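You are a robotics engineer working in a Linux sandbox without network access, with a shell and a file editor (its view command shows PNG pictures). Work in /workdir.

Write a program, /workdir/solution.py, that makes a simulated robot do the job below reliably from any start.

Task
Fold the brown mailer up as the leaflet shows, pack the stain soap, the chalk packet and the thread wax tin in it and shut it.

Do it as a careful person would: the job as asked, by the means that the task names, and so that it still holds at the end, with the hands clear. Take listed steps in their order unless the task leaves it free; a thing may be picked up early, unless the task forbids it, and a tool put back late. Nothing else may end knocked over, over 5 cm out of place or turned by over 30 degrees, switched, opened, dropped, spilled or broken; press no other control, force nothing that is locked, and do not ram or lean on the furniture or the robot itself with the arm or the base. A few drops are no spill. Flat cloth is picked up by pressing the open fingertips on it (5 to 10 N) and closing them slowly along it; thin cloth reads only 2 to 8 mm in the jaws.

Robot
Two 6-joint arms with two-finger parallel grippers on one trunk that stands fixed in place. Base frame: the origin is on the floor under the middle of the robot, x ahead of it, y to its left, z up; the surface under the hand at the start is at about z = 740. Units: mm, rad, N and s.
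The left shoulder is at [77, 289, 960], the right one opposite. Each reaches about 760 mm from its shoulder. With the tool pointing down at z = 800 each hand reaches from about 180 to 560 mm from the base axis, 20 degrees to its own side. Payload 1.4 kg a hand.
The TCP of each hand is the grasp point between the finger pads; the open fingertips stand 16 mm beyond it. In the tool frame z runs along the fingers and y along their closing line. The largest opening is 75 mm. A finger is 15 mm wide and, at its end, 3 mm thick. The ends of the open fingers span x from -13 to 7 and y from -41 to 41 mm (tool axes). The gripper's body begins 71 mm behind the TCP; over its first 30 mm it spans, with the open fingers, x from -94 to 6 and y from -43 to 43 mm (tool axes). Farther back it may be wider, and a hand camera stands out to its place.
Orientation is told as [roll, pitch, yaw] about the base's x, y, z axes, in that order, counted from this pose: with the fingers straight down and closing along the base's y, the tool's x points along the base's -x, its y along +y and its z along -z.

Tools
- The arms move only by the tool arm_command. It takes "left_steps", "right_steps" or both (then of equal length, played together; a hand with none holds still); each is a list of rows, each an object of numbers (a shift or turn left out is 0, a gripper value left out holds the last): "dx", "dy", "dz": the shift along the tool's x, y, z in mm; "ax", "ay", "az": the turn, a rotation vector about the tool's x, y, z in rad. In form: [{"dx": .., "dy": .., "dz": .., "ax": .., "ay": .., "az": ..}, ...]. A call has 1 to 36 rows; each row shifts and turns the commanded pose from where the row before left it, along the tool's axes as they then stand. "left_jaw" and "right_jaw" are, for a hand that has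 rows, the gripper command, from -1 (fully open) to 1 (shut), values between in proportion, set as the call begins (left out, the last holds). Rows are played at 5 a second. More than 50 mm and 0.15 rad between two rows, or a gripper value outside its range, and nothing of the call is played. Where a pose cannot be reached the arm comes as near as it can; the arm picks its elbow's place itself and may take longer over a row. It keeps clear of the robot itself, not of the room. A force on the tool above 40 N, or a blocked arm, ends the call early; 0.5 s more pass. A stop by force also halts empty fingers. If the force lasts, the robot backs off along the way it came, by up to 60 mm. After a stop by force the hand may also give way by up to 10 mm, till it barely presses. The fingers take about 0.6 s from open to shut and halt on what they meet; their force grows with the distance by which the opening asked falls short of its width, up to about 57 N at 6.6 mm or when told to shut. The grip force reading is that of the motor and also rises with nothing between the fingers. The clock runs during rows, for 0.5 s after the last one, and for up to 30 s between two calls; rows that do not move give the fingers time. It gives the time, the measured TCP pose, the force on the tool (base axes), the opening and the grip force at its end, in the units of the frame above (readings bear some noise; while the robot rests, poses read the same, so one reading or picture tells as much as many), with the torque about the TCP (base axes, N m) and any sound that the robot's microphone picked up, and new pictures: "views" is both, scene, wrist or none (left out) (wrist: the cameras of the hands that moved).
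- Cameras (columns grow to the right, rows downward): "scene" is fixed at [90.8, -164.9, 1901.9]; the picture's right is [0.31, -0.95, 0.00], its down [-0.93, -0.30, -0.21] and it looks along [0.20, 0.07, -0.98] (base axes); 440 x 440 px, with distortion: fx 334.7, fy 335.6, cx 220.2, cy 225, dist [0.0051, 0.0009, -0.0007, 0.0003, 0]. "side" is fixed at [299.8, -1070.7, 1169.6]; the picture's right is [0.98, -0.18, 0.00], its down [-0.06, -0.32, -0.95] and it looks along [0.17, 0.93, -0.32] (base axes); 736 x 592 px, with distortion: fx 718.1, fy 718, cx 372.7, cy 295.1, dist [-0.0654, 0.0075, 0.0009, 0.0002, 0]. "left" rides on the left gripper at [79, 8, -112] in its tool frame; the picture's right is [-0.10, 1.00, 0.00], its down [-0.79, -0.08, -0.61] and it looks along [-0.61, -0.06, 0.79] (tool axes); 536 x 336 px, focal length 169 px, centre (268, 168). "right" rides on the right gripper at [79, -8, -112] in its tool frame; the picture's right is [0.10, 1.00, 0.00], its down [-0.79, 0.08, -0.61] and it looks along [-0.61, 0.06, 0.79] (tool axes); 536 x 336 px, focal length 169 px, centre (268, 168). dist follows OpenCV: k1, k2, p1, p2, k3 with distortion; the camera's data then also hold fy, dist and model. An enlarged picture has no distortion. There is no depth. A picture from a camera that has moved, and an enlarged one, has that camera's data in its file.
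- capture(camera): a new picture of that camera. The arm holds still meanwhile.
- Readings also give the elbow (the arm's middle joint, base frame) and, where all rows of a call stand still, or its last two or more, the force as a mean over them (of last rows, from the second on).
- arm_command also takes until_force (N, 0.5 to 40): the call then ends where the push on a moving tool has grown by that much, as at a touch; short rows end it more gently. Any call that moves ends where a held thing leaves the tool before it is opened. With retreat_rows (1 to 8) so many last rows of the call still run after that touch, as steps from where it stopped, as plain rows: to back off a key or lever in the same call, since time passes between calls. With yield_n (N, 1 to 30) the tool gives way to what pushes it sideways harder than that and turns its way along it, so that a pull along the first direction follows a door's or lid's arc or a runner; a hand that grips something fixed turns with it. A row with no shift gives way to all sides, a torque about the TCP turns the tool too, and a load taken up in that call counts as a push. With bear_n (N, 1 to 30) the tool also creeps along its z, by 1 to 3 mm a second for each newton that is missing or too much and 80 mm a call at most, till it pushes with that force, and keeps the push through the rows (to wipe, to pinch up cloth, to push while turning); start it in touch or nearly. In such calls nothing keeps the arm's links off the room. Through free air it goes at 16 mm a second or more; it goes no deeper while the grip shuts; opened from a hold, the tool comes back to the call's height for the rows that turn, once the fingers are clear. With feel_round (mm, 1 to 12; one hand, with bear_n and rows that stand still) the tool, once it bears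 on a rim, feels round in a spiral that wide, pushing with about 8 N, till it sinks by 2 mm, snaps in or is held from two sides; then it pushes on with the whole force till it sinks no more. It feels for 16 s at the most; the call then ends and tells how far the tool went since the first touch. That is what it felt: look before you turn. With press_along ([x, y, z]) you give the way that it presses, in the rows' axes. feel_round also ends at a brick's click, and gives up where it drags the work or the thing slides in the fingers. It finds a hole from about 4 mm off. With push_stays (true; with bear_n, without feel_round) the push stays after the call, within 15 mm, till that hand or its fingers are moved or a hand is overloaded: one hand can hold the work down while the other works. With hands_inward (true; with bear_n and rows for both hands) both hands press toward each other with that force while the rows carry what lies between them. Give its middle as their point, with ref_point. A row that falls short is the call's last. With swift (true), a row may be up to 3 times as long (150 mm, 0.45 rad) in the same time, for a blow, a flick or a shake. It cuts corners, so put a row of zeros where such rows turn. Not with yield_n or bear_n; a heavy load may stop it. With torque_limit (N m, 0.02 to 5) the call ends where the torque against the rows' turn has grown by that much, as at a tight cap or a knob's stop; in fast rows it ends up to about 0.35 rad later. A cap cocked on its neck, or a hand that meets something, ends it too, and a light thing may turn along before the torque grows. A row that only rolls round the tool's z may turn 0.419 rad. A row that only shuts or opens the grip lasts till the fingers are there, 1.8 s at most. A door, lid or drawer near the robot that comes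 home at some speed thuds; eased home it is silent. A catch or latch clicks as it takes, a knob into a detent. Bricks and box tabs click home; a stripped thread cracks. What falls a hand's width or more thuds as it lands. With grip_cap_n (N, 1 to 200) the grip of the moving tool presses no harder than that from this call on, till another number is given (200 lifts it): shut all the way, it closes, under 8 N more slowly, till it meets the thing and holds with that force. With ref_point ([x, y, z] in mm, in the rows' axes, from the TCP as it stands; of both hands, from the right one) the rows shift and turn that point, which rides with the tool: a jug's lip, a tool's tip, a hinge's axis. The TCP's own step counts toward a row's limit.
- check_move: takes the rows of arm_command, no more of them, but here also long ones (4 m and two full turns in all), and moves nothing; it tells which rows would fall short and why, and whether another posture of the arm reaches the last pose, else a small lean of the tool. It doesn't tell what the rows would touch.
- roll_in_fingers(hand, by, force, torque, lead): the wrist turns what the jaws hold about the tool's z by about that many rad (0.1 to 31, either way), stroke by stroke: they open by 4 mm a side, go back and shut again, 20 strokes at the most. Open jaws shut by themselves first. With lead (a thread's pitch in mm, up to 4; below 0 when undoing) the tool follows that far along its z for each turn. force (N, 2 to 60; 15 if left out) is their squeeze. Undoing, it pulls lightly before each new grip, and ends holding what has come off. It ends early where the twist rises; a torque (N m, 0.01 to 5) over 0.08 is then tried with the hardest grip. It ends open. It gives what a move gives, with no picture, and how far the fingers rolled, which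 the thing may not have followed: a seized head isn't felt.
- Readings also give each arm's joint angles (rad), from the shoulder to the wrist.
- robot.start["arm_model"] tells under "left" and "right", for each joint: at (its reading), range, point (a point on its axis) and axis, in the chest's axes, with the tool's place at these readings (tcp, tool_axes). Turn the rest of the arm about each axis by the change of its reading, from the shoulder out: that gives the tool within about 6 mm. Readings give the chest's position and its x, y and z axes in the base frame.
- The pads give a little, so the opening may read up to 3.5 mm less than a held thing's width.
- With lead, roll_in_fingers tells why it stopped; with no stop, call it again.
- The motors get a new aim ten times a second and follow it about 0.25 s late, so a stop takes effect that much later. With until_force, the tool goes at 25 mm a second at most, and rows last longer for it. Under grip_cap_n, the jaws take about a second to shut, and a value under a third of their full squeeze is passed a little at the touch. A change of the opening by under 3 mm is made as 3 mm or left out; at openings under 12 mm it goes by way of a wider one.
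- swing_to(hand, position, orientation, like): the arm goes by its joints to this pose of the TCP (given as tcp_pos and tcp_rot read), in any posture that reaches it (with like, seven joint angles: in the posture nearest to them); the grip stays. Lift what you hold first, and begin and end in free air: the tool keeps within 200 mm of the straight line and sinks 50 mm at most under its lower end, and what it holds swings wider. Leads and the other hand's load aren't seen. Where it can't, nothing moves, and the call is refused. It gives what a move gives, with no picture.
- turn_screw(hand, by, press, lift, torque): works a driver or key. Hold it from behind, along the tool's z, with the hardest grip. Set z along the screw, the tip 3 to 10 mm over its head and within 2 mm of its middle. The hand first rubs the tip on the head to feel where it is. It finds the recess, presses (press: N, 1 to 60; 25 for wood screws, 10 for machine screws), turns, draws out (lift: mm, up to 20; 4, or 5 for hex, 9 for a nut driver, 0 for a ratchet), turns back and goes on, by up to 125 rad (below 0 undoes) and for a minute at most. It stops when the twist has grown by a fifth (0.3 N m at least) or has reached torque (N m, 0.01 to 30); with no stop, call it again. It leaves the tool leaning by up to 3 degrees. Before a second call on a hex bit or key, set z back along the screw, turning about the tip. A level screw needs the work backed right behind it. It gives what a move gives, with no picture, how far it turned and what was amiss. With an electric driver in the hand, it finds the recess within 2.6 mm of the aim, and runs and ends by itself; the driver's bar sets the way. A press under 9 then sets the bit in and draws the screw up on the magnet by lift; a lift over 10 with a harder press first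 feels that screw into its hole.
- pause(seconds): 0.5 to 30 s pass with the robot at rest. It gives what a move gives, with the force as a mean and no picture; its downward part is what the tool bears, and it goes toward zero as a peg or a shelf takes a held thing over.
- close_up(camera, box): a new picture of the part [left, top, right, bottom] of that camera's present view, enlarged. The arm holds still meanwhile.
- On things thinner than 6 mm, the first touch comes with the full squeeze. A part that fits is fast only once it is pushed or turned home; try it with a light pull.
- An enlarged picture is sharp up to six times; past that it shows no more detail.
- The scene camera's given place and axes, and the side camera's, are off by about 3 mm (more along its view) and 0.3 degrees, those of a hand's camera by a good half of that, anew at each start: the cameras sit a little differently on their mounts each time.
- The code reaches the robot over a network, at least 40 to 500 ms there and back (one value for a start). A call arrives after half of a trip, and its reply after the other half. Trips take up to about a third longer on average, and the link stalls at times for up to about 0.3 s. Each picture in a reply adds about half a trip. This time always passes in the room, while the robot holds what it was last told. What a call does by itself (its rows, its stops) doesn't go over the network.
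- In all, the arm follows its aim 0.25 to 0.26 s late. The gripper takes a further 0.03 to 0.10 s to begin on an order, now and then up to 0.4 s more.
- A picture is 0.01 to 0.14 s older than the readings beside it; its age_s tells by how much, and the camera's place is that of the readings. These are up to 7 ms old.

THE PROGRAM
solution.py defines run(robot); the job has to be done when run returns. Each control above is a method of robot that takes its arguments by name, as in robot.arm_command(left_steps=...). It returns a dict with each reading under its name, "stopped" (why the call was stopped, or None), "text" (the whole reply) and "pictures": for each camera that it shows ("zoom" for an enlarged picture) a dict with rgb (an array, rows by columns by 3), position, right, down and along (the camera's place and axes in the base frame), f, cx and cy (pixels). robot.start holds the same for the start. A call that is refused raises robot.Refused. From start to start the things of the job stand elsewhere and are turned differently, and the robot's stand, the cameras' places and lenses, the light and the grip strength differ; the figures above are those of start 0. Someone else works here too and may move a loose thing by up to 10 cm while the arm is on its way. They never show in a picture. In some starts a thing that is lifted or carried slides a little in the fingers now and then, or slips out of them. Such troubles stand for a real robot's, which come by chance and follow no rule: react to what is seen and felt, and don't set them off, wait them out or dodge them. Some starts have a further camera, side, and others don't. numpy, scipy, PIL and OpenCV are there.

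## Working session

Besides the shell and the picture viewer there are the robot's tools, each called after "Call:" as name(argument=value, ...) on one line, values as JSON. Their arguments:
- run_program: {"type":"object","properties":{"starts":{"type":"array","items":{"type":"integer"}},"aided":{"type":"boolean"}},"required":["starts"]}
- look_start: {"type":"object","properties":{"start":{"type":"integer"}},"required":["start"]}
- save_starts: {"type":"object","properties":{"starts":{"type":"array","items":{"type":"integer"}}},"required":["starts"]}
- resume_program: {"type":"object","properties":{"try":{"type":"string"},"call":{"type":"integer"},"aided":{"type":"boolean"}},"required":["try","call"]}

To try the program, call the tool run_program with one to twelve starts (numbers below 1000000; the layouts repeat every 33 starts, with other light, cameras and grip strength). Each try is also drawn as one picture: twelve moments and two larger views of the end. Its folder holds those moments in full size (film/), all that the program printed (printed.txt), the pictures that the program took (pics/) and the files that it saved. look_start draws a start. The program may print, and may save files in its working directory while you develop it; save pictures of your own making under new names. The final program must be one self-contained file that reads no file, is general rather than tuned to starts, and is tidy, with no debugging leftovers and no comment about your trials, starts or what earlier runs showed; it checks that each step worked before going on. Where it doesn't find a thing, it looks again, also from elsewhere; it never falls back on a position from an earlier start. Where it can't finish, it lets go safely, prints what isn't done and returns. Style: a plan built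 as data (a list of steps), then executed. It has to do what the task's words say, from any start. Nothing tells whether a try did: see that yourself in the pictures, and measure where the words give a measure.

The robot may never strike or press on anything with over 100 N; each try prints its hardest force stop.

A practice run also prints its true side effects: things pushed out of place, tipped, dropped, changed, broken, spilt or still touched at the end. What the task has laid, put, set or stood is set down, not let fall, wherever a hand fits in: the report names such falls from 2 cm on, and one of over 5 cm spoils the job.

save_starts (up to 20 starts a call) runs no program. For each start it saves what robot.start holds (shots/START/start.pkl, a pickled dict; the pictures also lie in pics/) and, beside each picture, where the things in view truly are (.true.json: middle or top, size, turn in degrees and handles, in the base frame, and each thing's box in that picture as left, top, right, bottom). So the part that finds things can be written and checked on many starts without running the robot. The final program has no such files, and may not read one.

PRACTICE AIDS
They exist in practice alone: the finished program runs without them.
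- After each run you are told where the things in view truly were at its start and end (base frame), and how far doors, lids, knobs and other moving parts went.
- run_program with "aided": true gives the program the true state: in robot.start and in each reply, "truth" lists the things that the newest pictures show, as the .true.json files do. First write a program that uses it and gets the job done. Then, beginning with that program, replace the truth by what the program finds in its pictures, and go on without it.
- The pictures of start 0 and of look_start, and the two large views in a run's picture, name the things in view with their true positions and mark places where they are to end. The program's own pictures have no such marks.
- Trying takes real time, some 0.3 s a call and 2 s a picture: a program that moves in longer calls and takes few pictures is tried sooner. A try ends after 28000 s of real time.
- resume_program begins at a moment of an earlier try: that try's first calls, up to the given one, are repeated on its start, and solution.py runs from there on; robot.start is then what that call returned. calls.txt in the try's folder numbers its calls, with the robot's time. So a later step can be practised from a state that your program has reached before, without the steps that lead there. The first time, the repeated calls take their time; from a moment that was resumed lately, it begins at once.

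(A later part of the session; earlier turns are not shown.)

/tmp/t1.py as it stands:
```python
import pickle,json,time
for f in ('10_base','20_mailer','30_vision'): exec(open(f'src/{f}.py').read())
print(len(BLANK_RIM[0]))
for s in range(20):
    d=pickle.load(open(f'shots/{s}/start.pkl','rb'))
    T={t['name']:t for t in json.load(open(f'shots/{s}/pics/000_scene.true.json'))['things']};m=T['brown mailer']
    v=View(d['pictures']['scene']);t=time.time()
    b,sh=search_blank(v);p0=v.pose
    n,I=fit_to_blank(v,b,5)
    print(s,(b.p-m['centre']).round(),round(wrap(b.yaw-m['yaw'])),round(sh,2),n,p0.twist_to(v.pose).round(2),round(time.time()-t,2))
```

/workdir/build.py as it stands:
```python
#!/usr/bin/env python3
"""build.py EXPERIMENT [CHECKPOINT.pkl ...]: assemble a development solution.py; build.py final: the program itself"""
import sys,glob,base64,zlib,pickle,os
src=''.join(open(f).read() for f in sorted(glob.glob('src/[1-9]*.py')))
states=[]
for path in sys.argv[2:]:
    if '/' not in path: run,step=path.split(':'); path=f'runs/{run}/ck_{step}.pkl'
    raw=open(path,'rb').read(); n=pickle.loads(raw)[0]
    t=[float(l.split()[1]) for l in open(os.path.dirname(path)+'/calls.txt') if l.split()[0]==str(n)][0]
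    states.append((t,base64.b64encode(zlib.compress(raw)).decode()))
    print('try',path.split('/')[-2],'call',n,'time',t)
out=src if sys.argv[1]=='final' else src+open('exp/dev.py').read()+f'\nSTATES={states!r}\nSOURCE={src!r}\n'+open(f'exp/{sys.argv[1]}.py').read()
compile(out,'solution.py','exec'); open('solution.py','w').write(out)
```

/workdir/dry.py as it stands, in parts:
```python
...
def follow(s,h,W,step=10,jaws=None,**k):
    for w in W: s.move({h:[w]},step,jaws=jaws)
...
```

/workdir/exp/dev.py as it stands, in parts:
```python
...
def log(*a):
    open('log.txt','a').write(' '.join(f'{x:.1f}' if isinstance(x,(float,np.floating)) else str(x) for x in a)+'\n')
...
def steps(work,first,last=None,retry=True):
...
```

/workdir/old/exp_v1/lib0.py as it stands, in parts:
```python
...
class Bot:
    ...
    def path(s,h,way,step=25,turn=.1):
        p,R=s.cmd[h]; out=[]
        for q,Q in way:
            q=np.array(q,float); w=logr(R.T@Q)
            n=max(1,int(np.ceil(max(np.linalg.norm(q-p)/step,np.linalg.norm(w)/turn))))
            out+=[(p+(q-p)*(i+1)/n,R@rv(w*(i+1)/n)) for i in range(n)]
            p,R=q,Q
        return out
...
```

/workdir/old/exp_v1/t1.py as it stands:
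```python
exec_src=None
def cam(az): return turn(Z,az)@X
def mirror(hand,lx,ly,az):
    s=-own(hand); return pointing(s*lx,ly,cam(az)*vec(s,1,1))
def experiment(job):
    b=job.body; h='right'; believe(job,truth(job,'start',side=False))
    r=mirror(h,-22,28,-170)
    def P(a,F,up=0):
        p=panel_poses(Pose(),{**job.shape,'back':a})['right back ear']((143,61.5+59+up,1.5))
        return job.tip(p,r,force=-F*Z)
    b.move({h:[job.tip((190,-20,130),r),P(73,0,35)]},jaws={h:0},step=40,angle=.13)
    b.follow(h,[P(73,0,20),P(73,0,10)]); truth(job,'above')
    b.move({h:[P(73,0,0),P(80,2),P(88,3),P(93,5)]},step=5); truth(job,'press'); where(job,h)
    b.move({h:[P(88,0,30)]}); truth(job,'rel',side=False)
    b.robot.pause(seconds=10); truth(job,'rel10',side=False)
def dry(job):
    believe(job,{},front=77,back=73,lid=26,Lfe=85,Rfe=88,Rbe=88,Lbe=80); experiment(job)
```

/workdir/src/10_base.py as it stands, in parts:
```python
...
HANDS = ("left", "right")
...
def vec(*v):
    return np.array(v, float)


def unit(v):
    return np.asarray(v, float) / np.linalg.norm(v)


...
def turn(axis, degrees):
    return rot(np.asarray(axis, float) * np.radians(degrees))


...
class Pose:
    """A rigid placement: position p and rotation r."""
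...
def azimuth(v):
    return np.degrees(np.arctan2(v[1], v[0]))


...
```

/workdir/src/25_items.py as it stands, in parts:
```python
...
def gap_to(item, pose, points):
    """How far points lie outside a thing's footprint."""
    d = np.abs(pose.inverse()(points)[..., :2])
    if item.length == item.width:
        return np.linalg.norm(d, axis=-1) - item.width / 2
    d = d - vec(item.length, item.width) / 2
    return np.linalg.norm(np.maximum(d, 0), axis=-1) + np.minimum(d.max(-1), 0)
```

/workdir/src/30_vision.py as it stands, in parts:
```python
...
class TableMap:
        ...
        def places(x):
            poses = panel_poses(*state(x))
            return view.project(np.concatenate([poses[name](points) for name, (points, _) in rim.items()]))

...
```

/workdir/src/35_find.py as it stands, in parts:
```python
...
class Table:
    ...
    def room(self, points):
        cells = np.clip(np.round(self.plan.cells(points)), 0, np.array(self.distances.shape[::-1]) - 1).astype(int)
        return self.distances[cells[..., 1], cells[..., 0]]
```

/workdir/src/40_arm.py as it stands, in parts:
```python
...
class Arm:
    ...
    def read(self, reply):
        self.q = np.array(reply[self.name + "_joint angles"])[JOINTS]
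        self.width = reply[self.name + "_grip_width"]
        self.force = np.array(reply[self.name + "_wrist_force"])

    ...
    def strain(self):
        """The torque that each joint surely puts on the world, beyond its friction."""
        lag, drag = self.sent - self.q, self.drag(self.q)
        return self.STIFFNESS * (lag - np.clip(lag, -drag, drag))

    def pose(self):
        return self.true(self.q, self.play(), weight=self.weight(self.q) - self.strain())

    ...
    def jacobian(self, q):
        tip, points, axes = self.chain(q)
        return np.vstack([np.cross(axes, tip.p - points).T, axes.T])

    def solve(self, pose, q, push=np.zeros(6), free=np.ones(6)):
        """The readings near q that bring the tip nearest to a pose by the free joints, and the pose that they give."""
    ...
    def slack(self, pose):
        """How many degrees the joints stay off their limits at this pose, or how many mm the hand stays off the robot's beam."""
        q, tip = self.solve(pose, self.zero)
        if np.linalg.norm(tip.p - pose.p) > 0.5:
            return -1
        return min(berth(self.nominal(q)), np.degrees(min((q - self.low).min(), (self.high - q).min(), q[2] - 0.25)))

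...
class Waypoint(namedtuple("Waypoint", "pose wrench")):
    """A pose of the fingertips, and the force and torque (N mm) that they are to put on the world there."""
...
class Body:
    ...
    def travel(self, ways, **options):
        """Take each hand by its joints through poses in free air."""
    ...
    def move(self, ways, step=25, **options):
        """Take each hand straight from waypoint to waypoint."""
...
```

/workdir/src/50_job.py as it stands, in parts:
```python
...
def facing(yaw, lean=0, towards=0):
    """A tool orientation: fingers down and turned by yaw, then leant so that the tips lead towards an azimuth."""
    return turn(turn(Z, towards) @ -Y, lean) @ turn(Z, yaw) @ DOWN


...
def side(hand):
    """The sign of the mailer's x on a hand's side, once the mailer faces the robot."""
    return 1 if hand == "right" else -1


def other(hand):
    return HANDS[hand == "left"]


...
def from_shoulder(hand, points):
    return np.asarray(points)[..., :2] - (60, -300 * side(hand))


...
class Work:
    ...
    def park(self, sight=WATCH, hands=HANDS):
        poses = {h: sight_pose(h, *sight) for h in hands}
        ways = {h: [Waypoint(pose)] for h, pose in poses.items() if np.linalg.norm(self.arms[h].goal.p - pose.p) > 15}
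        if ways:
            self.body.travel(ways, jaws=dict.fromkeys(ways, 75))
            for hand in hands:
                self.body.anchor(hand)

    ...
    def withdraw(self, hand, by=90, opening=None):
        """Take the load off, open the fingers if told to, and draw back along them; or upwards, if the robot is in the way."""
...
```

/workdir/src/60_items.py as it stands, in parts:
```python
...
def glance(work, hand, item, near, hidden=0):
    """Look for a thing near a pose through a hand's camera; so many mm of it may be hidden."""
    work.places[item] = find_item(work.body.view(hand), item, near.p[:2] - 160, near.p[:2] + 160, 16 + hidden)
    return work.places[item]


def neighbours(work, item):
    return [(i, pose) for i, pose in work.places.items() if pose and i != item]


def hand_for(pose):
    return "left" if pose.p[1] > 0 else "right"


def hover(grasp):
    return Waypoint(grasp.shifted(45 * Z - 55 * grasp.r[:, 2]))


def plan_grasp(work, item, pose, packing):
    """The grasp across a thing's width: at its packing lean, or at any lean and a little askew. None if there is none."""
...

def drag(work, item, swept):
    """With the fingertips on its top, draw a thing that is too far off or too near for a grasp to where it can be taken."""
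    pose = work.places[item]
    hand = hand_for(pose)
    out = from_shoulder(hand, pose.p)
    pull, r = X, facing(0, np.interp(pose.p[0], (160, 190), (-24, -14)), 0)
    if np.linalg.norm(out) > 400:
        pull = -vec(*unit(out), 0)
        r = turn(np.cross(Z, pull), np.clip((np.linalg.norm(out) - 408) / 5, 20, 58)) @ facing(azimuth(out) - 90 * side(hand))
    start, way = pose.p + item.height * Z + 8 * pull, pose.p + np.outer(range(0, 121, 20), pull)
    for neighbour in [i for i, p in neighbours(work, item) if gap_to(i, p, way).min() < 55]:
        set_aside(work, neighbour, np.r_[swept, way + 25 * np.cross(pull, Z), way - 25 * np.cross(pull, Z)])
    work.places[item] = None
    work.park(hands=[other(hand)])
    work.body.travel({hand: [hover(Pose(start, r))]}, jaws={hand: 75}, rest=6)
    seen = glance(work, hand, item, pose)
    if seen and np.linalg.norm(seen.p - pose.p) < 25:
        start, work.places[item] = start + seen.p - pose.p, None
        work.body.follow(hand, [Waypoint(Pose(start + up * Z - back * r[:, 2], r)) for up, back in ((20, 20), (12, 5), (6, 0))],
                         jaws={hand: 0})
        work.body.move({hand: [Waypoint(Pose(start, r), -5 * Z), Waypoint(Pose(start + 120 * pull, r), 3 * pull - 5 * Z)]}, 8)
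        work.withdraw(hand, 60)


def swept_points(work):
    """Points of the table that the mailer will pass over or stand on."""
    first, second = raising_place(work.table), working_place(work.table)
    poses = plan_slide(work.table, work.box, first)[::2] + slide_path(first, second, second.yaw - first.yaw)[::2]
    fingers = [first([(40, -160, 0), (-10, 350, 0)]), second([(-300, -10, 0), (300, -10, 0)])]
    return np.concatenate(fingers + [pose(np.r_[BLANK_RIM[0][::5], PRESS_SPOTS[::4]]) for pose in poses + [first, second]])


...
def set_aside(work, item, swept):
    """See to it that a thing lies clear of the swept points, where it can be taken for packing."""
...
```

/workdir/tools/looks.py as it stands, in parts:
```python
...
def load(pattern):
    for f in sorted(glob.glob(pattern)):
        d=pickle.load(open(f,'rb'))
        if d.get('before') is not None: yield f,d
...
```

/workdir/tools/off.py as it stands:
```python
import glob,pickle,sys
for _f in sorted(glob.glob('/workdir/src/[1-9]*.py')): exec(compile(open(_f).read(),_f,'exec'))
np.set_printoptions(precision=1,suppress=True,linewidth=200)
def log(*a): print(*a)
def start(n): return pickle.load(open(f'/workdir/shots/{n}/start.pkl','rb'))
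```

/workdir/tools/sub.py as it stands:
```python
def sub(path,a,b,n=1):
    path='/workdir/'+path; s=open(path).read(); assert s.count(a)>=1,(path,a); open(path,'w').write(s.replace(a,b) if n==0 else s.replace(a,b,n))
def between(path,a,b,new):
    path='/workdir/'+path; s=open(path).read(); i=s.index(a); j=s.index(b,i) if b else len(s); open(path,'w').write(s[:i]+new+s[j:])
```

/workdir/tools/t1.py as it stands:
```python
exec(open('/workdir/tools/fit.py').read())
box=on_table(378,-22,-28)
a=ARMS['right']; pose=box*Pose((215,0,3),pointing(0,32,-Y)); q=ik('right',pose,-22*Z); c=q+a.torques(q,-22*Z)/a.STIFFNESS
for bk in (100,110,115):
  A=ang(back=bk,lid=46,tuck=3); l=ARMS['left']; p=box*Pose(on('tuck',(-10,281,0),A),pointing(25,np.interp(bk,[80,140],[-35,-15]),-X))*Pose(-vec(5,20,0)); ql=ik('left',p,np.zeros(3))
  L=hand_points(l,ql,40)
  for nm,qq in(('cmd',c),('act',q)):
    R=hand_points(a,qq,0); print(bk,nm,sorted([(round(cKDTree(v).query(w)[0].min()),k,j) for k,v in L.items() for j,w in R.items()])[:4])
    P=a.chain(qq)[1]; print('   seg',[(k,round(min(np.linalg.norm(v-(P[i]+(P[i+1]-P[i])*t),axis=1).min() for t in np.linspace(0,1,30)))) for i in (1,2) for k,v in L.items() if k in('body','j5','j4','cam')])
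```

View /workdir/runs/132_start116/film.png

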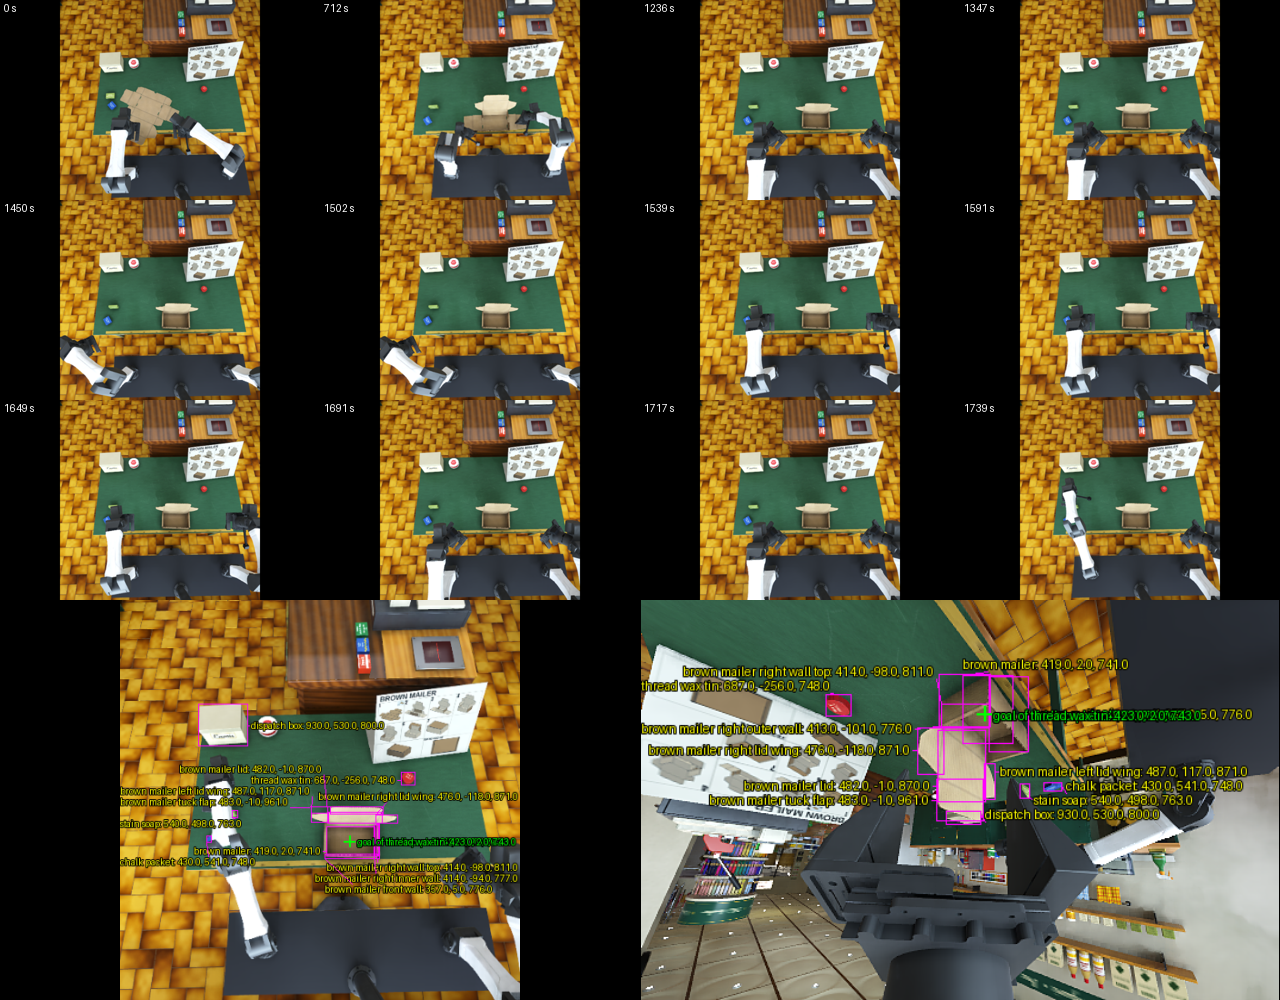

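```bash
cd /workdir && cat exp/t1.py | head -30; grep -l "drag" runs/1[12]*/log.txt | head; for r in runs/1[123]*_start{7,17,40,50,73,83,106,116}; do [ -f $r/ck_clear_table.pkl ] && echo $r && grep -n "soap\|packet\|tin\|clear_table" $r/log.txt | awk '/clear_table:/{print;exit}{print}' | cut -c1-120; done 2>/dev/null | tail -80
```

```text
def experiment(work,nxt):
    global TRACE,STOP
    STOP=True
    TRACE=lambda f,l,n: (4 if l==line('self.body.move({hand: [self.tip(top, r), self.tip(top, r, force=(-2.5') else 1) if f in ('clear_lane','hold_side') else 0
    steps(work,'clear_lane','clear_lane')
runs/121_start34/log.txt
2:    [5] zoom chalk packet: 749 315 130 true 742 310 748 y130 t0
3:    [5] zoom thread wax tin: 442 -296 45 true 441 -304 748 y-101 t0
6:    [43] right thread wax tin: 442 -297 90 true 441 -304 748 y-101 t0
7:    [57] right thread wax tin: 392 -392 90 true 393 -401 748 y-116 t0
8:    [61] left stain soap: 480 339 180 true 474 332 749 y1 t0
9:    [75] left stain soap: 387 397 18 true 383 389 749 y18 t0
10:    [85] scene chalk packet: 657 309 135 true 649 303 748 y132 t0
11:    [87] left chalk packet: 657 312 133 true 649 303 748 y132 t0
12:    [101] left chalk packet: 506 407 103 true 502 400 748 y103 t0
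13:[105] clear_table:  | box 484 75 -136 tilt 0 err 3.0 6.5 0.1
runs/122_start50
1:    [5] zoom stain soap: 637 539 93 true 641 537 749 y-88 t0
2:    [5] zoom chalk packet: 552 523 43 true 556 517 748 y42 t0
3:    [5] zoom thread wax tin: 682 -255 180 true 687 -256 748 y53 t0
6:    [43] left stain soap: None true 641 537 749 y-88 t0
7:    [47] scene stain soap: 637 539 94 true 641 537 749 y-88 t0
8:    [49] left chalk packet: 556 521 43 true 556 517 748 y42 t0
9:    [63] left chalk packet: 424 527 32 true 422 522 748 y32 t0
10:    [65] left stain soap: 638 540 93 true 641 537 749 y-88 t0
11:    [74] scene stain soap: 529 487 90 true 532 486 749 y-89 t0
12:[75] clear_table:  | box 551 210 65 tilt 0 err -3.8 2.5 0.4
runs/124_start73
1:    [5] zoom stain soap: 480 320 2 true 474 332 749 y1 t0
2:    [5] zoom chalk packet: 747 296 130 true 742 310 748 y130 t0
3:    [5] zoom thread wax tin: 437 -315 22 true 441 -304 748 y-101 t0
6:    [43] right thread wax tin: 438 -316 180 true 441 -304 748 y-101 t0
7:    [57] right thread wax tin: 390 -396 90 true 395 -387 748 y-114 t0
8:    [61] left stain soap: 475 317 180 true 474 332 749 y1 t0
9:    [75] left stain soap: 396 399 17 true 392 414 749 y17 t0
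10:    [77] left chalk packet: 742 292 129 true 742 310 748 y130 t0
11:    [86] scene chalk packet: 634 290 140 true 626 305 748 y139 t0
12:    [88] left chalk packet: 630 290 139 true 626 305 748 y139 t0
14:[97] TROUBLE in clear_table : <run_path>.Failed: the chalk packet is not between the fingers @ ['clear_table:1387', '
runs/126_start83
1:    [5] zoom stain soap: 649 537 92 true 641 537 749 y-88 t0
2:    [5] zoom chalk packet: 563 521 42 true 556 517 748 y42 t0
3:    [5] zoom thread wax tin: 691 -254 180 true 687 -256 748 y53 t0
6:    [43] left stain soap: 659 542 90 true 641 537 749 y-88 t0
7:    [45] left chalk packet: 567 519 42 true 556 517 748 y42 t0
8:    [59] left chalk packet: 434 527 31 true 424 524 748 y31 t0
9:    [61] left stain soap: 649 536 92 true 641 537 749 y-88 t0
10:    [70] scene stain soap: 646 536 90 true 638 535 749 y-87 t0
11:    [72] left stain soap: 651 538 92 true 638 535 749 y-87 t0
12:    [74] left stain soap: 649 536 92 true 638 535 749 y-87 t0
13:    [83] scene stain soap: 643 536 93 true 636 534 749 y-87 t0
14:    [85] left stain soap: 650 541 93 true 636 534 749 y-87 t0
15:    [87] left stain soap: 646 534 92 true 636 534 749 y-87 t0
16:    [96] scene stain soap: 641 535 93 true 634 533 749 y-87 t0
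17:    [98] left stain soap: 650 541 93 true 634 533 749 y-87 t0
18:[98] TROUBLE in clear_table : <run_path>.Failed: the stain soap does not get to a free place @ ['clear_table:1392', '
runs/126_start106
1:    [5] zoom stain soap: 477 331 180 true 474 332 749 y1 t0
2:    [5] zoom chalk packet: 744 313 130 true 742 310 748 y130 t0
3:    [5] zoom thread wax tin: 444 -305 45 true 441 -304 748 y-101 t0
6:    [43] right thread wax tin: 443 -303 180 true 441 -304 748 y-101 t0
7:    [57] right thread wax tin: 390 -395 180 true 390 -395 748 y-115 t0
8:    [61] left stain soap: 477 331 180 true 474 332 749 y1 t0
9:    [75] left stain soap: 390 391 16 true 387 393 749 y16 t0
10:    [77] left chalk packet: 743 310 130 true 742 310 748 y130 t0
11:    [86] scene chalk packet: 626 304 141 true 625 302 748 y139 t0
12:    [88] left chalk packet: 627 300 140 true 625 302 748 y139 t0
13:    [102] left chalk packet: 513 392 11 true 507 392 748 y-169 t0
14:[106] clear_table:  | box 472 64 -133 tilt 0 err 2.6 -0.0 0.4
runs/132_start116
1:    [5] zoom stain soap: 643 534 91 true 641 537 749 y-88 t0
2:    [5] zoom chalk packet: 556 519 43 true 556 517 748 y42 t0
3:    [5] zoom thread wax tin: 689 -257 45 true 687 -256 748 y53 t0
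6:    [43] left stain soap: 647 541 93 true 641 537 749 y-88 t0
7:    [45] left chalk packet: 560 520 43 true 556 517 748 y42 t0
8:    [59] left chalk packet: 435 542 32 true 430 541 748 y33 t0
9:    [61] left stain soap: 642 536 92 true 641 537 749 y-88 t0
10:    [70] scene stain soap: None true 540 498 763 y-88 t90
11:    [71] left stain soap: None true 540 498 763 y-88 t90
12:    [72] right stain soap: None true 540 498 763 y-88 t90
13:    [76] scene stain soap: None true 540 498 763 y-88 t90
14:    [77] left stain soap: None true 540 498 763 y-88 t90
15:    [78] right stain soap: None true 540 498 763 y-88 t90
16:    [82] scene stain soap: None true 540 498 763 y-88 t90
17:    [83] left stain soap: 558 512 93 true 540 498 763 y-88 t90
18:[87] clear_table:  | box 551 210 65 tilt 0 err 1.9 -3.3 0.7
```

```bash
cd /workdir && python3 - <<'E'
import sys; sys.path.insert(0,'tools')
from sub import sub
sub('src/60_items.py','pose.p + item.height * Z + 8 * pull','pose.p + item.height * Z - 10 * pull')
E
cat > exp/t1.py <<'E'
def experiment(work,nxt):
    global TRACE,STOP
    STOP=True
    def tr(f,l,n):
        if f in('drag',):
            a=work.arms['left']; log('   ',f,l,'tip',a.pose().p,'goal',a.goal.p,'force',a.force, 'strain',np.linalg.solve(a.jacobian(a.q).T/1000,a.strain())[:3])
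        return 0
    TRACE=tr
    steps(work,'clear_table','clear_table')
E
python3 build.py t1 132_start116:clear_table 126_start83:clear_table 126_start106:clear_table 124_start73:clear_table 122_start50:clear_table
```

```text
try 132_start116 call 41 time 75.0
try 126_start83 call 41 time 71.9
try 126_start106 call 41 time 81.5
try 124_start73 call 41 time 84.2
try 122_start50 call 41 time 73.1
```

Call:
resume_program(try="132_start116", call=41, aided=true)

```text
start 116: the program ran to its end; ended at 165 s after 49 calls; force stops 0; side effects: none; picture: runs/133_start116/film.png
truly, at the start (base frame, mm): brown mailer middle [551.0, 210.0, 741.0], turned 65.0 degrees; stain soap middle [641.0, 537.0, 749.0], turned -88.0 degrees; brown mailer inside top [547.0, 211.0, 743.0], turned 65.0 degrees; chalk packet middle [556.0, 517.0, 748.0], turned 42.0 degrees; thread wax tin middle [687.0, -256.0, 748.0], turned 53.0 degrees; brown mailer tuck flap middle [295.0, 327.0, 741.0], turned to -0.0 degrees (shut 90.0, open 0.0); brown mailer left inner wall middle [462.0, 16.0, 741.0], turned to 0.0 degrees (shut 90.0, open 0.0); brown mailer left back ear middle [412.0, 133.0, 741.0], turned to 0.0 degrees (shut 90.0, open 0.0); brown mailer left lid wing middle [328.0, 182.0, 741.0], turned to 0.0 degrees (shut 90.0, open 0.0); brown mailer left wall top middle [478.0, 50.0, 741.0], turned to 0.0 degrees (shut 90.0, open 0.0); brown mailer lid middle [378.0, 289.0, 741.0], turned to -0.0 degrees (shut 90.0, open 0.0); brown mailer left outer wall middle [493.0, 84.0, 741.0], turned to 0.0 degrees (shut 90.0, open 0.0); brown mailer right lid wing middle [427.0, 397.0, 741.0], turned to 0.0 degrees (shut 90.0, open 0.0); brown mailer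 back wall middle [464.0, 250.0, 741.0], turned to -0.0 degrees (shut 90.0, open 0.0); brown mailer left front ear middle [584.0, 54.0, 741.0], turned to -0.0 degrees (shut 90.0, open 0.0); brown mailer right back ear middle [518.0, 365.0, 741.0], turned to 0.0 degrees (shut 90.0, open 0.0)
truly, at the end (base frame, mm): brown mailer middle [551.0, 210.0, 741.0], turned 65.0 degrees; stain soap middle [555.0, 527.0, 749.0], turned -156.0 degrees; brown mailer inside top [547.0, 211.0, 743.0], turned 65.0 degrees; chalk packet middle [433.0, 542.0, 748.0], turned 32.0 degrees; thread wax tin middle [687.0, -256.0, 748.0], turned 53.0 degrees; brown mailer tuck flap middle [295.0, 327.0, 741.0], turned to -0.0 degrees (shut 90.0, open 0.0); brown mailer left lid wing middle [328.0, 182.0, 741.0], turned to 0.0 degrees (shut 90.0, open 0.0); brown mailer lid middle [378.0, 289.0, 741.0], turned to -0.0 degrees (shut 90.0, open 0.0); brown mailer left back ear middle [412.0, 133.0, 741.0], turned to 0.0 degrees (shut 90.0, open 0.0); brown mailer back wall middle [464.0, 250.0, 741.0], turned to -0.0 degrees (shut 90.0, open 0.0); brown mailer right lid wing middle [427.0, 397.0, 741.0], turned to 0.0 degrees (shut 90.0, open 0.0); brown mailer right back ear middle [518.0, 365.0, 741.0], turned to 0.0 degrees (shut 90.0, open 0.0); brown mailer left outer wall middle [493.0, 84.0, 741.0], turned to 0.0 degrees (shut 90.0, open 0.0); brown mailer left wall top middle [478.0, 50.0, 741.0], turned to 0.0 degrees (shut 90.0, open 0.0); brown mailer left inner wall middle [462.0, 16.0, 741.0], turned to 0.0 degrees (shut 90.0, open 0.0)
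truly, parts that move: brown mailer tuck flap turns from 90 (shut) to 0 (open) degrees: -0 at the start, -0 to -0 on the way, -0 at the end; brown mailer left inner wall turns from 90 (shut) to 0 (open) degrees: 0 at the start, 0 to 0 on the way, 0 at the end; brown mailer left back ear turns from 90 (shut) to 0 (open) degrees: 0 at the start, 0 to 0 on the way, 0 at the end; brown mailer left lid wing turns from 90 (shut) to 0 (open) degrees: 0 at the start, 0 to 0 on the way, 0 at the end; brown mailer left wall top turns from 90 (shut) to 0 (open) degrees: 0 at the start, 0 to 0 on the way, 0 at the end; brown mailer lid turns from 90 (shut) to 0 (open) degrees: -0 at the start, -0 to -0 on the way, -0 at the end; brown mailer left outer wall turns from 90 (shut) to 0 (open) degrees: 0 at the start, 0 to 0 on the way, 0 at the end; brown mailer right lid wing turns from 90 (shut) to 0 (open) degrees: 0 at the start, 0 to 0 on the way, 0 at the end
```

Call:
resume_program(try="126_start83", call=41, aided=true)

```text
start 83: the program ran to its end; ended at 161 s after 49 calls; force stops 0; side effects: none; picture: runs/134_start83/film.png
truly, at the start (base frame, mm): brown mailer middle [551.0, 210.0, 741.0], turned 65.0 degrees; stain soap middle [641.0, 537.0, 749.0], turned -88.0 degrees; brown mailer inside top [547.0, 211.0, 743.0], turned 65.0 degrees; chalk packet middle [556.0, 517.0, 748.0], turned 42.0 degrees; thread wax tin middle [687.0, -256.0, 748.0], turned 53.0 degrees; brown mailer tuck flap middle [295.0, 327.0, 741.0], turned to -0.0 degrees (shut 90.0, open 0.0); brown mailer lid middle [378.0, 289.0, 741.0], turned to -0.0 degrees (shut 90.0, open 0.0); brown mailer right lid wing middle [427.0, 397.0, 741.0], turned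 to 0.0 degrees (shut 90.0, open 0.0); brown mailer left inner wall middle [462.0, 16.0, 741.0], turned to 0.0 degrees (shut 90.0, open 0.0); brown mailer left back ear middle [412.0, 133.0, 741.0], turned to 0.0 degrees (shut 90.0, open 0.0); brown mailer left lid wing middle [328.0, 182.0, 741.0], turned to 0.0 degrees (shut 90.0, open 0.0); brown mailer back wall middle [464.0, 250.0, 741.0], turned to -0.0 degrees (shut 90.0, open 0.0); brown mailer left wall top middle [478.0, 50.0, 741.0], turned to 0.0 degrees (shut 90.0, open 0.0); brown mailer right back ear middle [518.0, 365.0, 741.0], turned to 0.0 degrees (shut 90.0, open 0.0); brown mailer left outer wall middle [493.0, 84.0, 741.0], turned to 0.0 degrees (shut 90.0, open 0.0); brown mailer right outer wall middle [609.0, 335.0, 741.0], turned to 0.0 degrees (shut 90.0, open 0.0)
truly, at the end (base frame, mm): brown mailer middle [551.0, 210.0, 741.0], turned 65.0 degrees; stain soap middle [559.0, 533.0, 749.0], turned -153.0 degrees; brown mailer inside top [547.0, 211.0, 743.0], turned 65.0 degrees; chalk packet middle [425.0, 524.0, 748.0], turned 31.0 degrees; thread wax tin middle [687.0, -256.0, 748.0], turned 53.0 degrees; brown mailer tuck flap middle [295.0, 327.0, 741.0], turned to -0.0 degrees (shut 90.0, open 0.0); brown mailer left lid wing middle [328.0, 182.0, 741.0], turned to 0.0 degrees (shut 90.0, open 0.0); brown mailer lid middle [378.0, 289.0, 741.0], turned to -0.0 degrees (shut 90.0, open 0.0); brown mailer left back ear middle [412.0, 133.0, 741.0], turned to 0.0 degrees (shut 90.0, open 0.0); brown mailer back wall middle [464.0, 250.0, 741.0], turned to -0.0 degrees (shut 90.0, open 0.0); brown mailer right lid wing middle [427.0, 397.0, 741.0], turned to 0.0 degrees (shut 90.0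, open 0.0); brown mailer right back ear middle [518.0, 365.0, 741.0], turned to 0.0 degrees (shut 90.0, open 0.0); brown mailer left outer wall middle [493.0, 84.0, 741.0], turned to 0.0 degrees (shut 90.0, open 0.0); brown mailer left wall top middle [478.0, 50.0, 741.0], turned to 0.0 degrees (shut 90.0, open 0.0); brown mailer left inner wall middle [462.0, 16.0, 741.0], turned to 0.0 degrees (shut 90.0, open 0.0)
truly, parts that move: brown mailer tuck flap turns from 90 (shut) to 0 (open) degrees: -0 at the start, -0 to -0 on the way, -0 at the end; brown mailer lid turns from 90 (shut) to 0 (open) degrees: -0 at the start, -0 to -0 on the way, -0 at the end; brown mailer right lid wing turns from 90 (shut) to 0 (open) degrees: 0 at the start, 0 to 0 on the way, 0 at the end; brown mailer left inner wall turns from 90 (shut) to 0 (open) degrees: 0 at the start, 0 to 0 on the way, 0 at the end; brown mailer left back ear turns from 90 (shut) to 0 (open) degrees: 0 at the start, 0 to 0 on the way, 0 at the end; brown mailer left lid wing turns from 90 (shut) to 0 (open) degrees: 0 at the start, 0 to 0 on the way, 0 at the end; brown mailer back wall turns from 90 (shut) to 0 (open) degrees: -0 at the start, -0 to -0 on the way, -0 at the end; brown mailer left wall top turns from 90 (shut) to 0 (open) degrees: 0 at the start, 0 to 0 on the way, 0 at the end
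```

```bash
cd /workdir && for r in $(ls -dt runs/*/ | head -2); do echo $r; cut -c1-200 $r/log.txt; done
```

```text
runs/134_start83/
    [43] left stain soap: 659 543 92 true 641 537 749 y-88 t0
    [45] left chalk packet: 568 519 42 true 556 517 748 y42 t0
    [59] left chalk packet: 436 527 31 true 425 524 748 y31 t0
    drag 1347 tip [626.3 533.6 837. ] goal [630.3 531.4 840.1] force [-6.8 -3.   0.7] strain [ 0.5 -0.3 -0.2]
    [61] left stain soap: 650 537 92 true 641 537 749 y-88 t0
    drag 1351 tip [640.6 536.7 786.1] goal [645.9 535.  791.5] force [-6.1 -2.2  1.6] strain [ 2.4  0.4 -0.2]
    drag 1351 tip [653.9 538.5 770.6] goal [656.2 539.2 773.4] force [-6.1 -2.9  2.7] strain [ 7.2  3.2 -0.3]
    drag 1351 tip [660.9 541.9 765.1] goal [659.6 540.6 764. ] force [-7.1 -3.   1.8] strain [ 4.   2.  -0.2]
    drag 1353 tip [540.7 486.3 743.6] goal [548.4 495.5 758. ] force [5.9 1.8 0.3] strain [-4.2 -1.2  3.9]
    [70] scene stain soap: 643 535 90 true 635 534 749 y-88 t0
    [72] left stain soap: 647 537 92 true 635 534 749 y-88 t0
    [86] left stain soap: 575 537 27 true 559 533 749 y-153 t0
[90] clear_table:  | box 551 210 65 tilt 0 err 6.6 1.0 0.3
END calls 90
runs/133_start116/
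    [43] left stain soap: 647 540 93 true 641 537 749 y-88 t0
    [45] left chalk packet: 562 519 43 true 556 517 748 y42 t0
    [59] left chalk packet: 437 543 32 true 433 542 748 y32 t0
    drag 1347 tip [616.9 531.  838.7] goal [620.4 529.4 841.7] force [-5.8 -3.4  2.4] strain [3.3 1.8 0.5]
    [61] left stain soap: 642 537 93 true 641 537 749 y-88 t0
    drag 1351 tip [633.5 535.5 786.3] goal [637.8 535.1 792.1] force [-6.  -2.7  2.9] strain [ 1.5  0.6 -0.2]
    drag 1351 tip [645.3 538.3 770.8] goal [647.6 539.2 773.5] force [-7.1 -2.5  1.6] strain [ 4.5  2.4 -0.2]
    drag 1351 tip [650.3 540.9 763.5] goal [650.9 540.5 764. ] force [-6.2 -3.5  3. ] strain [ 4.5  2.  -0.3]
    drag 1353 tip [542.9 491.4 762.1] goal [539.9 495.  758. ] force [2.8 1.2 5.3] strain [-4.8 -1.7  4.5]
    [70] scene stain soap: 566 497 90 true 564 500 749 y-87 t0
    [72] left stain soap: 565 501 93 true 564 500 749 y-87 t0
    [86] left stain soap: 561 528 23 true 555 527 749 y-156 t0
[90] clear_table:  | box 551 210 65 tilt 0 err 1.9 -3.3 0.7
END calls 90
```

```bash
cd /workdir && python3 - <<'E'
import re
s=open('src/60_items.py').read()
a=s.index('def drag('); b=s.index('def swept_points')
new='''def drag(work, item, swept):
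    """Draw a thing that is too far off or too near for a grasp to where it can be taken.

    The fingertips hook behind it; where they do not reach so far, they bear on its top.
    """
    pose = work.places[item]
    hand = hand_for(pose)
    out, top = from_shoulder(hand, pose.p), pose.p + item.height * Z
    pull, r = X, facing(0, np.interp(pose.p[0], (160, 190), (-24, -14)), 0)
    if np.linalg.norm(out) > 400:
        pull = -vec(*unit(out), 0)
        r = turn(np.cross(Z, pull), np.clip((np.linalg.norm(out) - 360) / 5, 20, 62)) @ facing(azimuth(out) - 90 * side(hand))
    way = pose.p + np.outer(range(-40, 121, 20), pull)
    for neighbour, place in neighbours(work, item):
        if gap_to(neighbour, place, way).min() < 55 and plan_grasp(work, neighbour, place, False):
            set_aside(work, neighbour, np.r_[swept, way + 25 * np.cross(pull, Z), way - 25 * np.cross(pull, Z)])
    start = next((point for point in top - np.outer(range(50, 0, -8), pull)
                  if work.arms[hand].slack(Pose(point, r)) > 8 and work.table.room(point) > 25), top)
    work.park(hands=[other(hand)])
    work.body.travel({hand: [hover(Pose(top, r))]}, jaws={hand: 75}, rest=6)
    seen = glance(work, hand, item, pose)
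    if seen and np.linalg.norm(seen.p - pose.p) < 25:
        work.places[item] = None
        work.body.follow(hand, [Waypoint(Pose(start + up * Z - back * r[:, 2], r)) for up, back in ((20, 20), (12, 5), (6, 0))],
                         jaws={hand: 0})
        work.body.move({hand: [Waypoint(Pose(start, r), -4 * Z), Waypoint(Pose(top + 90 * pull, r), 3 * pull - 4 * Z)]}, 8)
        work.withdraw(hand, 60)


'''
open('src/60_items.py','w').write(s[:a]+new+s[b:])
E
cat tools/dry.py | head -60; cat dry.py | head -40
```

```text
"""dry(work, action, *args): run an action on a make-believe robot that goes where it is aimed; tells the least joint slack and clipped pushes"""
import sys; sys.path.insert(0,'/workdir/tools')
from ck import *
import copy
class Fake:
    class Refused(Exception): pass
    def pause(s,**k): pass
def dry(work,action,*args,verbose=False,width=None):
    body=work.body; body.robot=Fake(); body.clicks=0; notes={}
    def drive(plans,jaws=None,**k):
        f=sys._getframe(1)
        while f.f_code.co_name in ('drive','move','follow','travel','grip'): f=f.f_back
        for h,plan in plans.items():
            a=body.arms[h]
            for q,a.goal,a.push in plan:
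                sl=np.degrees(np.minimum(q-a.low,a.high-q)); key=(f.f_code.co_name,f.f_lineno,h[0])
                load=(np.abs(a.torques(q,a.push))/a.STIFFNESS+a.drag(q)).max()
                old=notes.get(key,(999,0,0,0))
                notes[key]=(min(old[0],sl.min()),old[1] if old[0]<sl.min() else sl.argmin(),max(old[2],load),max(old[3],np.linalg.norm(a.push[:3])))
                a.aim=a.q=a.sent=q
        play({},jaws)
        if f.f_code.co_name=='squeeze': body.arms[h].width=9
    def play(commands,jaws=None,*a,**k):
        for h,o in (jaws or {}).items(): body.arms[h].width=max(o,width or 3)
        body.clicks+=1
    body.drive=drive; body.play=play; work.look=lambda *a:None; work.catch_=work.catch
    work.catch=lambda *a,**k: work.catch_(*a,**k) or True
    err=None
    try: action(work,*args)
    except Failed as e:
        import traceback; err=f'{e} @{[f.lineno for f in traceback.extract_tb(e.__traceback__)][1:3]}'
    del work.catch
    if verbose:
        for k,v in notes.items(): print('  ',k,'slack %.0f (j%d) load %.3f push %.1f'%v)
    k=min(notes,key=lambda k:notes[k][0]) if notes else None
    if not notes: return err or "-"
    return err or '%.0f(j%d %s:%d)'%(*notes[k][:2],k[2],k[1])
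#!/usr/bin/env python3
"""dry.py LAYOUT... : run the plan with ideal arms; report joint margins, self gaps and static clearances"""
import os,sys,traceback,json
os.chdir('/workdir'); exec(open('tools/off.py').read()); exec(open('tools/geo.py').read())
SHORT=lambda n:n.replace('left ','L').replace('right ','R').replace('front ear','fe').replace('back ear','be')
LIM=float(os.environ.get('LIM',10)); VERB=os.environ.get('V',''); ONLY=os.environ.get('ONLY','')
class Any(float):
    __lt__=__gt__=lambda s,o:True
class Fake:
    Refused=Failed
    def __init__(s,n): s.start=start(n)
    def pause(s,**k): return s.start
def truths(n):
    T={}
    for c in ('scene','side','left','right'):
        try: T.update({t['name']:t for t in json.load(open(f'shots/{n}/pics/000_{c}.true.json'))['things']})
        except FileNotFoundError: pass
    return T
S={}
LEAF={0:(606,-160,6),1:(600,-190,0),2:(666,-230,1),3:(650,-244,-6),4:(654,-246,1),5:(580,-170,-11),6:(746,-124,-4),7:(750,-220,0),8:(636,-228,-5),9:(676,-206,2),10:(626,-312,2),11:(714,-130,1),12:(624,-206,-3),13:(754,-170,0),14:(626,-184,-1),15:(702,-212,-5),16:(594,-172,0),17:(754,-110,7),18:(624,-140,-6),19:(664,-124,-2)}
def leaf_gap(n,pts):
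    d=on_table(*LEAF[n]).inverse()(pts); g=np.stack([(d[:,2]*.5-d[:,0]*.866),np.maximum(d[:,1],-425-d[:,1]),d[:,2]-262,d[:,0]-190],1)
    return (np.linalg.norm(np.maximum(g,0),axis=1)+np.minimum(g.max(1),0)).min()
def parts(h,q):
    a=work.arms[h]; fix=a.true(q,weight=a.weight(q)-a.torques(q,a.push))*a.nominal(q).inverse(); return {k:fix(v) for k,v in hand_points(a,q,OPEN[h]).items()}
def note(key,value,where):
    if value<S.get(key,(1e9,))[0]: S[key]=(value,where)
def drive(self,plans,jaws=None,**o):
    OPEN.update(jaws or {}); fr=sys._getframe(1); kind=fr.f_code.co_name
    while fr.f_code.co_name in ('travel','move','follow','park','hold','withdraw','carry') : fr=fr.f_back
    at=f'{fr.f_code.co_name}:{kind[0]}{sys._getframe(2).f_lineno}'; n=max(map(len,plans.values())); CALLS[0]+=1; CALLS[1]+=n
    for i in range(n):
        for h,p in plans.items():
            a=self.arms[h]; q,a.goal,a.push=p[min(i,len(p)-1)]; a.q=a.aim=q; a.sent=q+a.torques(q,a.push)/a.STIFFNESS
            note('J',np.degrees(np.minimum(a.sent-a.low,a.high-a.sent).min()),at+h[0]+str(np.argmin(np.minimum(a.sent-a.low,a.high-a.sent))))
        if kind!='travel' and i<n-1 and i%3: continue
        g=self_gaps(self.arms,{h:self.arms[h].sent for h in HANDS},OPEN); note('arms',g[0],at); note('body',g[1:].min(),at)
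        for h in plans:
            P=parts(h,self.arms[h].aim); allp=np.concatenate(list(P.values()))
            if kind=='travel' or STEP[0] in ('pack','clear_table'):
```

```bash
cd /workdir && cat tools/ck.py && cat > /tmp/r.py <<'E'
import sys; sys.path.insert(0,'/workdir/tools')
from ck import *
work=load('runs/132_start116/ck_clear_table.pkl') if 'load' in globals() else None
for hand in HANDS:
  for az in (0,22):
    for d in (560,600,640,680,700,720,740):
        out=d*vec(np.cos(np.radians(az)),-side(hand)*np.sin(np.radians(az))); p=vec(60+out[0],-300*side(hand)+out[1],758); pull=-vec(*unit(out),0)
        print(hand,az,d,[ (l,int(work.arms[hand].slack(Pose(p,turn(np.cross(Z,pull),l)@facing(azimuth(out)-90*side(hand)))))) for l in (25,35,45,50,55,60,65,70)])
E
python3 /tmp/r.py
```

```text
import sys; sys.path.insert(0,'/workdir/tools')
import off; from off import *
_d=open('/workdir/exp/dev.py').read(); exec(_d[_d.index('def dec('):_d.index('def checkpoint')])
def ck(path):
    n,nxt,e=pickle.load(open(path,'rb')); w=dec(e); w.arms=w.body.arms; w.__dict__.setdefault('latched',set()); w.__dict__.setdefault('curled',set()); w.__dict__.setdefault('laden',set()); return w
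def offset(w,h,way):
    a=w.arms[h]; q=a.solve(way.pose,a.zero,way.wrench); c=q+a.torques(q,way.wrench)/a.STIFFNESS+a.drag(q)*np.sign(a.torques(q,way.wrench))
    t=a.nominal(q).twist_to(a.nominal(c)); tc=(a.nominal(c)*TIP.inverse()).p-(a.nominal(q)*TIP.inverse()).p
    return round(np.linalg.norm(tc),1),round(np.degrees(np.linalg.norm(t[3:])),1),np.degrees(c-q)Traceback (most recent call last):
  File "/tmp/r.py", line 8, in <module>
    print(hand,az,d,[ (l,int(work.arms[hand].slack(Pose(p,turn(np.cross(Z,pull),l)@facing(azimuth(out)-90*side(hand)))))) for l in (25,35,45,50,55,60,65,70)])
                             ^^^^^^^^^
AttributeError: 'NoneType' object has no attribute 'arms'
```

```bash
cd /workdir && sed -i "s/^work=.*/work=ck('runs\/132_start116\/ck_clear_table.pkl')/" /tmp/r.py && python3 /tmp/r.py
```

```text
left 0 560 [(25, 29), (35, 28), (45, 28), (50, 27), (55, 27), (60, 27), (65, 22), (70, 13)]
left 0 600 [(25, 28), (35, 28), (45, 27), (50, 27), (55, 27), (60, 26), (65, 26), (70, 21)]
left 0 640 [(25, 28), (35, 28), (45, 27), (50, 27), (55, 26), (60, 26), (65, 25), (70, 25)]
left 0 680 [(25, -1), (35, 27), (45, 27), (50, 26), (55, 26), (60, 26), (65, 25), (70, 25)]
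left 0 700 [(25, -1), (35, -1), (45, 27), (50, 26), (55, 26), (60, 25), (65, 25), (70, 25)]
left 0 720 [(25, -1), (35, -1), (45, 24), (50, 26), (55, 26), (60, 25), (65, 25), (70, 24)]
left 0 740 [(25, -1), (35, -1), (45, -1), (50, 17), (55, 26), (60, 25), (65, 25), (70, 24)]
left 22 560 [(25, 29), (35, 29), (45, 29), (50, 28), (55, 28), (60, 27), (65, 24), (70, 14)]
left 22 600 [(25, 29), (35, 29), (45, 28), (50, 28), (55, 27), (60, 27), (65, 26), (70, 22)]
left 22 640 [(25, 24), (35, 28), (45, 28), (50, 27), (55, 27), (60, 27), (65, 26), (70, 25)]
left 22 680 [(25, -1), (35, 24), (45, 27), (50, 27), (55, 27), (60, 26), (65, 26), (70, 25)]
left 22 700 [(25, -1), (35, -1), (45, 27), (50, 27), (55, 27), (60, 26), (65, 26), (70, 25)]
left 22 720 [(25, -1), (35, -1), (45, 17), (50, 27), (55, 26), (60, 26), (65, 26), (70, 25)]
left 22 740 [(25, -1), (35, -1), (45, -1), (50, 6), (55, 25), (60, 26), (65, 25), (70, 25)]
right 0 560 [(25, 32), (35, 31), (45, 31), (50, 31), (55, 30), (60, 30), (65, 27), (70, 18)]
right 0 600 [(25, 31), (35, 31), (45, 31), (50, 30), (55, 30), (60, 30), (65, 29), (70, 26)]
right 0 640 [(25, 21), (35, 31), (45, 30), (50, 30), (55, 30), (60, 30), (65, 29), (70, 29)]
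right 0 680 [(25, -1), (35, 20), (45, 30), (50, 30), (55, 30), (60, 29), (65, 29), (70, 29)]
right 0 700 [(25, -1), (35, -1), (45, 30), (50, 30), (55, 30), (60, 29), (65, 29), (70, 29)]
right 0 720 [(25, -1), (35, -1), (45, 11), (50, 28), (55, 29), (60, 29), (65, 29), (70, 29)]
right 0 740 [(25, -1), (35, -1), (45, -1), (50, -1), (55, 20), (60, 29), (65, 29), (70, 29)]
right 22 560 [(25, 32), (35, 32), (45, 32), (50, 31), (55, 31), (60, 31), (65, 27), (70, 18)]
right 22 600 [(25, 32), (35, 32), (45, 31), (50, 31), (55, 31), (60, 30), (65, 30), (70, 26)]
right 22 640 [(25, 21), (35, 31), (45, 31), (50, 31), (55, 30), (60, 30), (65, 30), (70, 29)]
right 22 680 [(25, -1), (35, 20), (45, 31), (50, 30), (55, 30), (60, 30), (65, 30), (70, 29)]
right 22 700 [(25, -1), (35, -1), (45, 31), (50, 30), (55, 30), (60, 30), (65, 29), (70, 29)]
right 22 720 [(25, -1), (35, -1), (45, 11), (50, 28), (55, 30), (60, 30), (65, 29), (70, 29)]
right 22 740 [(25, -1), (35, -1), (45, -1), (50, -1), (55, 20), (60, 29), (65, 29), (70, 29)]
```

```bash
cd /workdir && python3 - <<'E'
s=open('src/60_items.py').read()
a=s.index('def drag('); b=s.index('def swept_points')
new='''def drag(work, item, swept):
    """Draw a thing that is too far off or too near for a grasp to where it can be taken.

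    The fingertips hook behind it; where they do not reach so far, they bear on its top.
    """
    pose = work.places[item]
    hand = hand_for(pose)
    out = from_shoulder(hand, pose.p)
    pull, r = X, facing(0, np.interp(pose.p[0], (160, 190), (-24, -14)), 0)
    if np.linalg.norm(out) > 400:
        pull = -vec(*unit(out), 0)
        r = turn(np.cross(Z, pull), np.clip((np.linalg.norm(out) - 420) / 4.5, 20, 60)) @ facing(azimuth(out) - 90 * side(hand))
    way = pose.p + np.outer(range(-40, 121, 20), pull)
    for neighbour, place in neighbours(work, item):
        if gap_to(neighbour, place, way).min() < 55 and plan_grasp(work, neighbour, place, False):
            set_aside(work, neighbour, np.r_[swept, way + 25 * np.cross(pull, Z), way - 25 * np.cross(pull, Z)])
    work.park(hands=[other(hand)])
    work.body.travel({hand: [hover(Pose(pose.p + item.height * Z - 20 * pull, r))]}, jaws={hand: 75}, rest=6)
    seen = glance(work, hand, item, pose)
    if seen and np.linalg.norm(seen.p - pose.p) < 25:
        top, work.places[item] = seen.p + item.height * Z, None
        start = next((point for point in top - np.outer(range(50, 0, -8), pull)
                      if work.arms[hand].slack(Pose(point, r)) > 8 and work.table.room(point) > 25), top)
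        work.body.follow(hand, [Waypoint(Pose(start + up * Z - back * r[:, 2], r)) for up, back in ((25, 20), (15, 5), (6, 0))],
                         jaws={hand: 0})
        work.body.move({hand: [Waypoint(Pose(start, r), -4 * Z), Waypoint(Pose(top + 90 * pull, r), 3 * pull - 4 * Z)]}, 8)
        work.withdraw(hand, 60)


'''
open('src/60_items.py','w').write(s[:a]+new+s[b:])
E
python3 build.py t1 132_start116:clear_table 126_start83:clear_table 126_start106:clear_table 124_start73:clear_table 122_start50:clear_table
```

```text
try 132_start116 call 41 time 75.0
try 126_start83 call 41 time 71.9
try 126_start106 call 41 time 81.5
try 124_start73 call 41 time 84.2
try 122_start50 call 41 time 73.1
```

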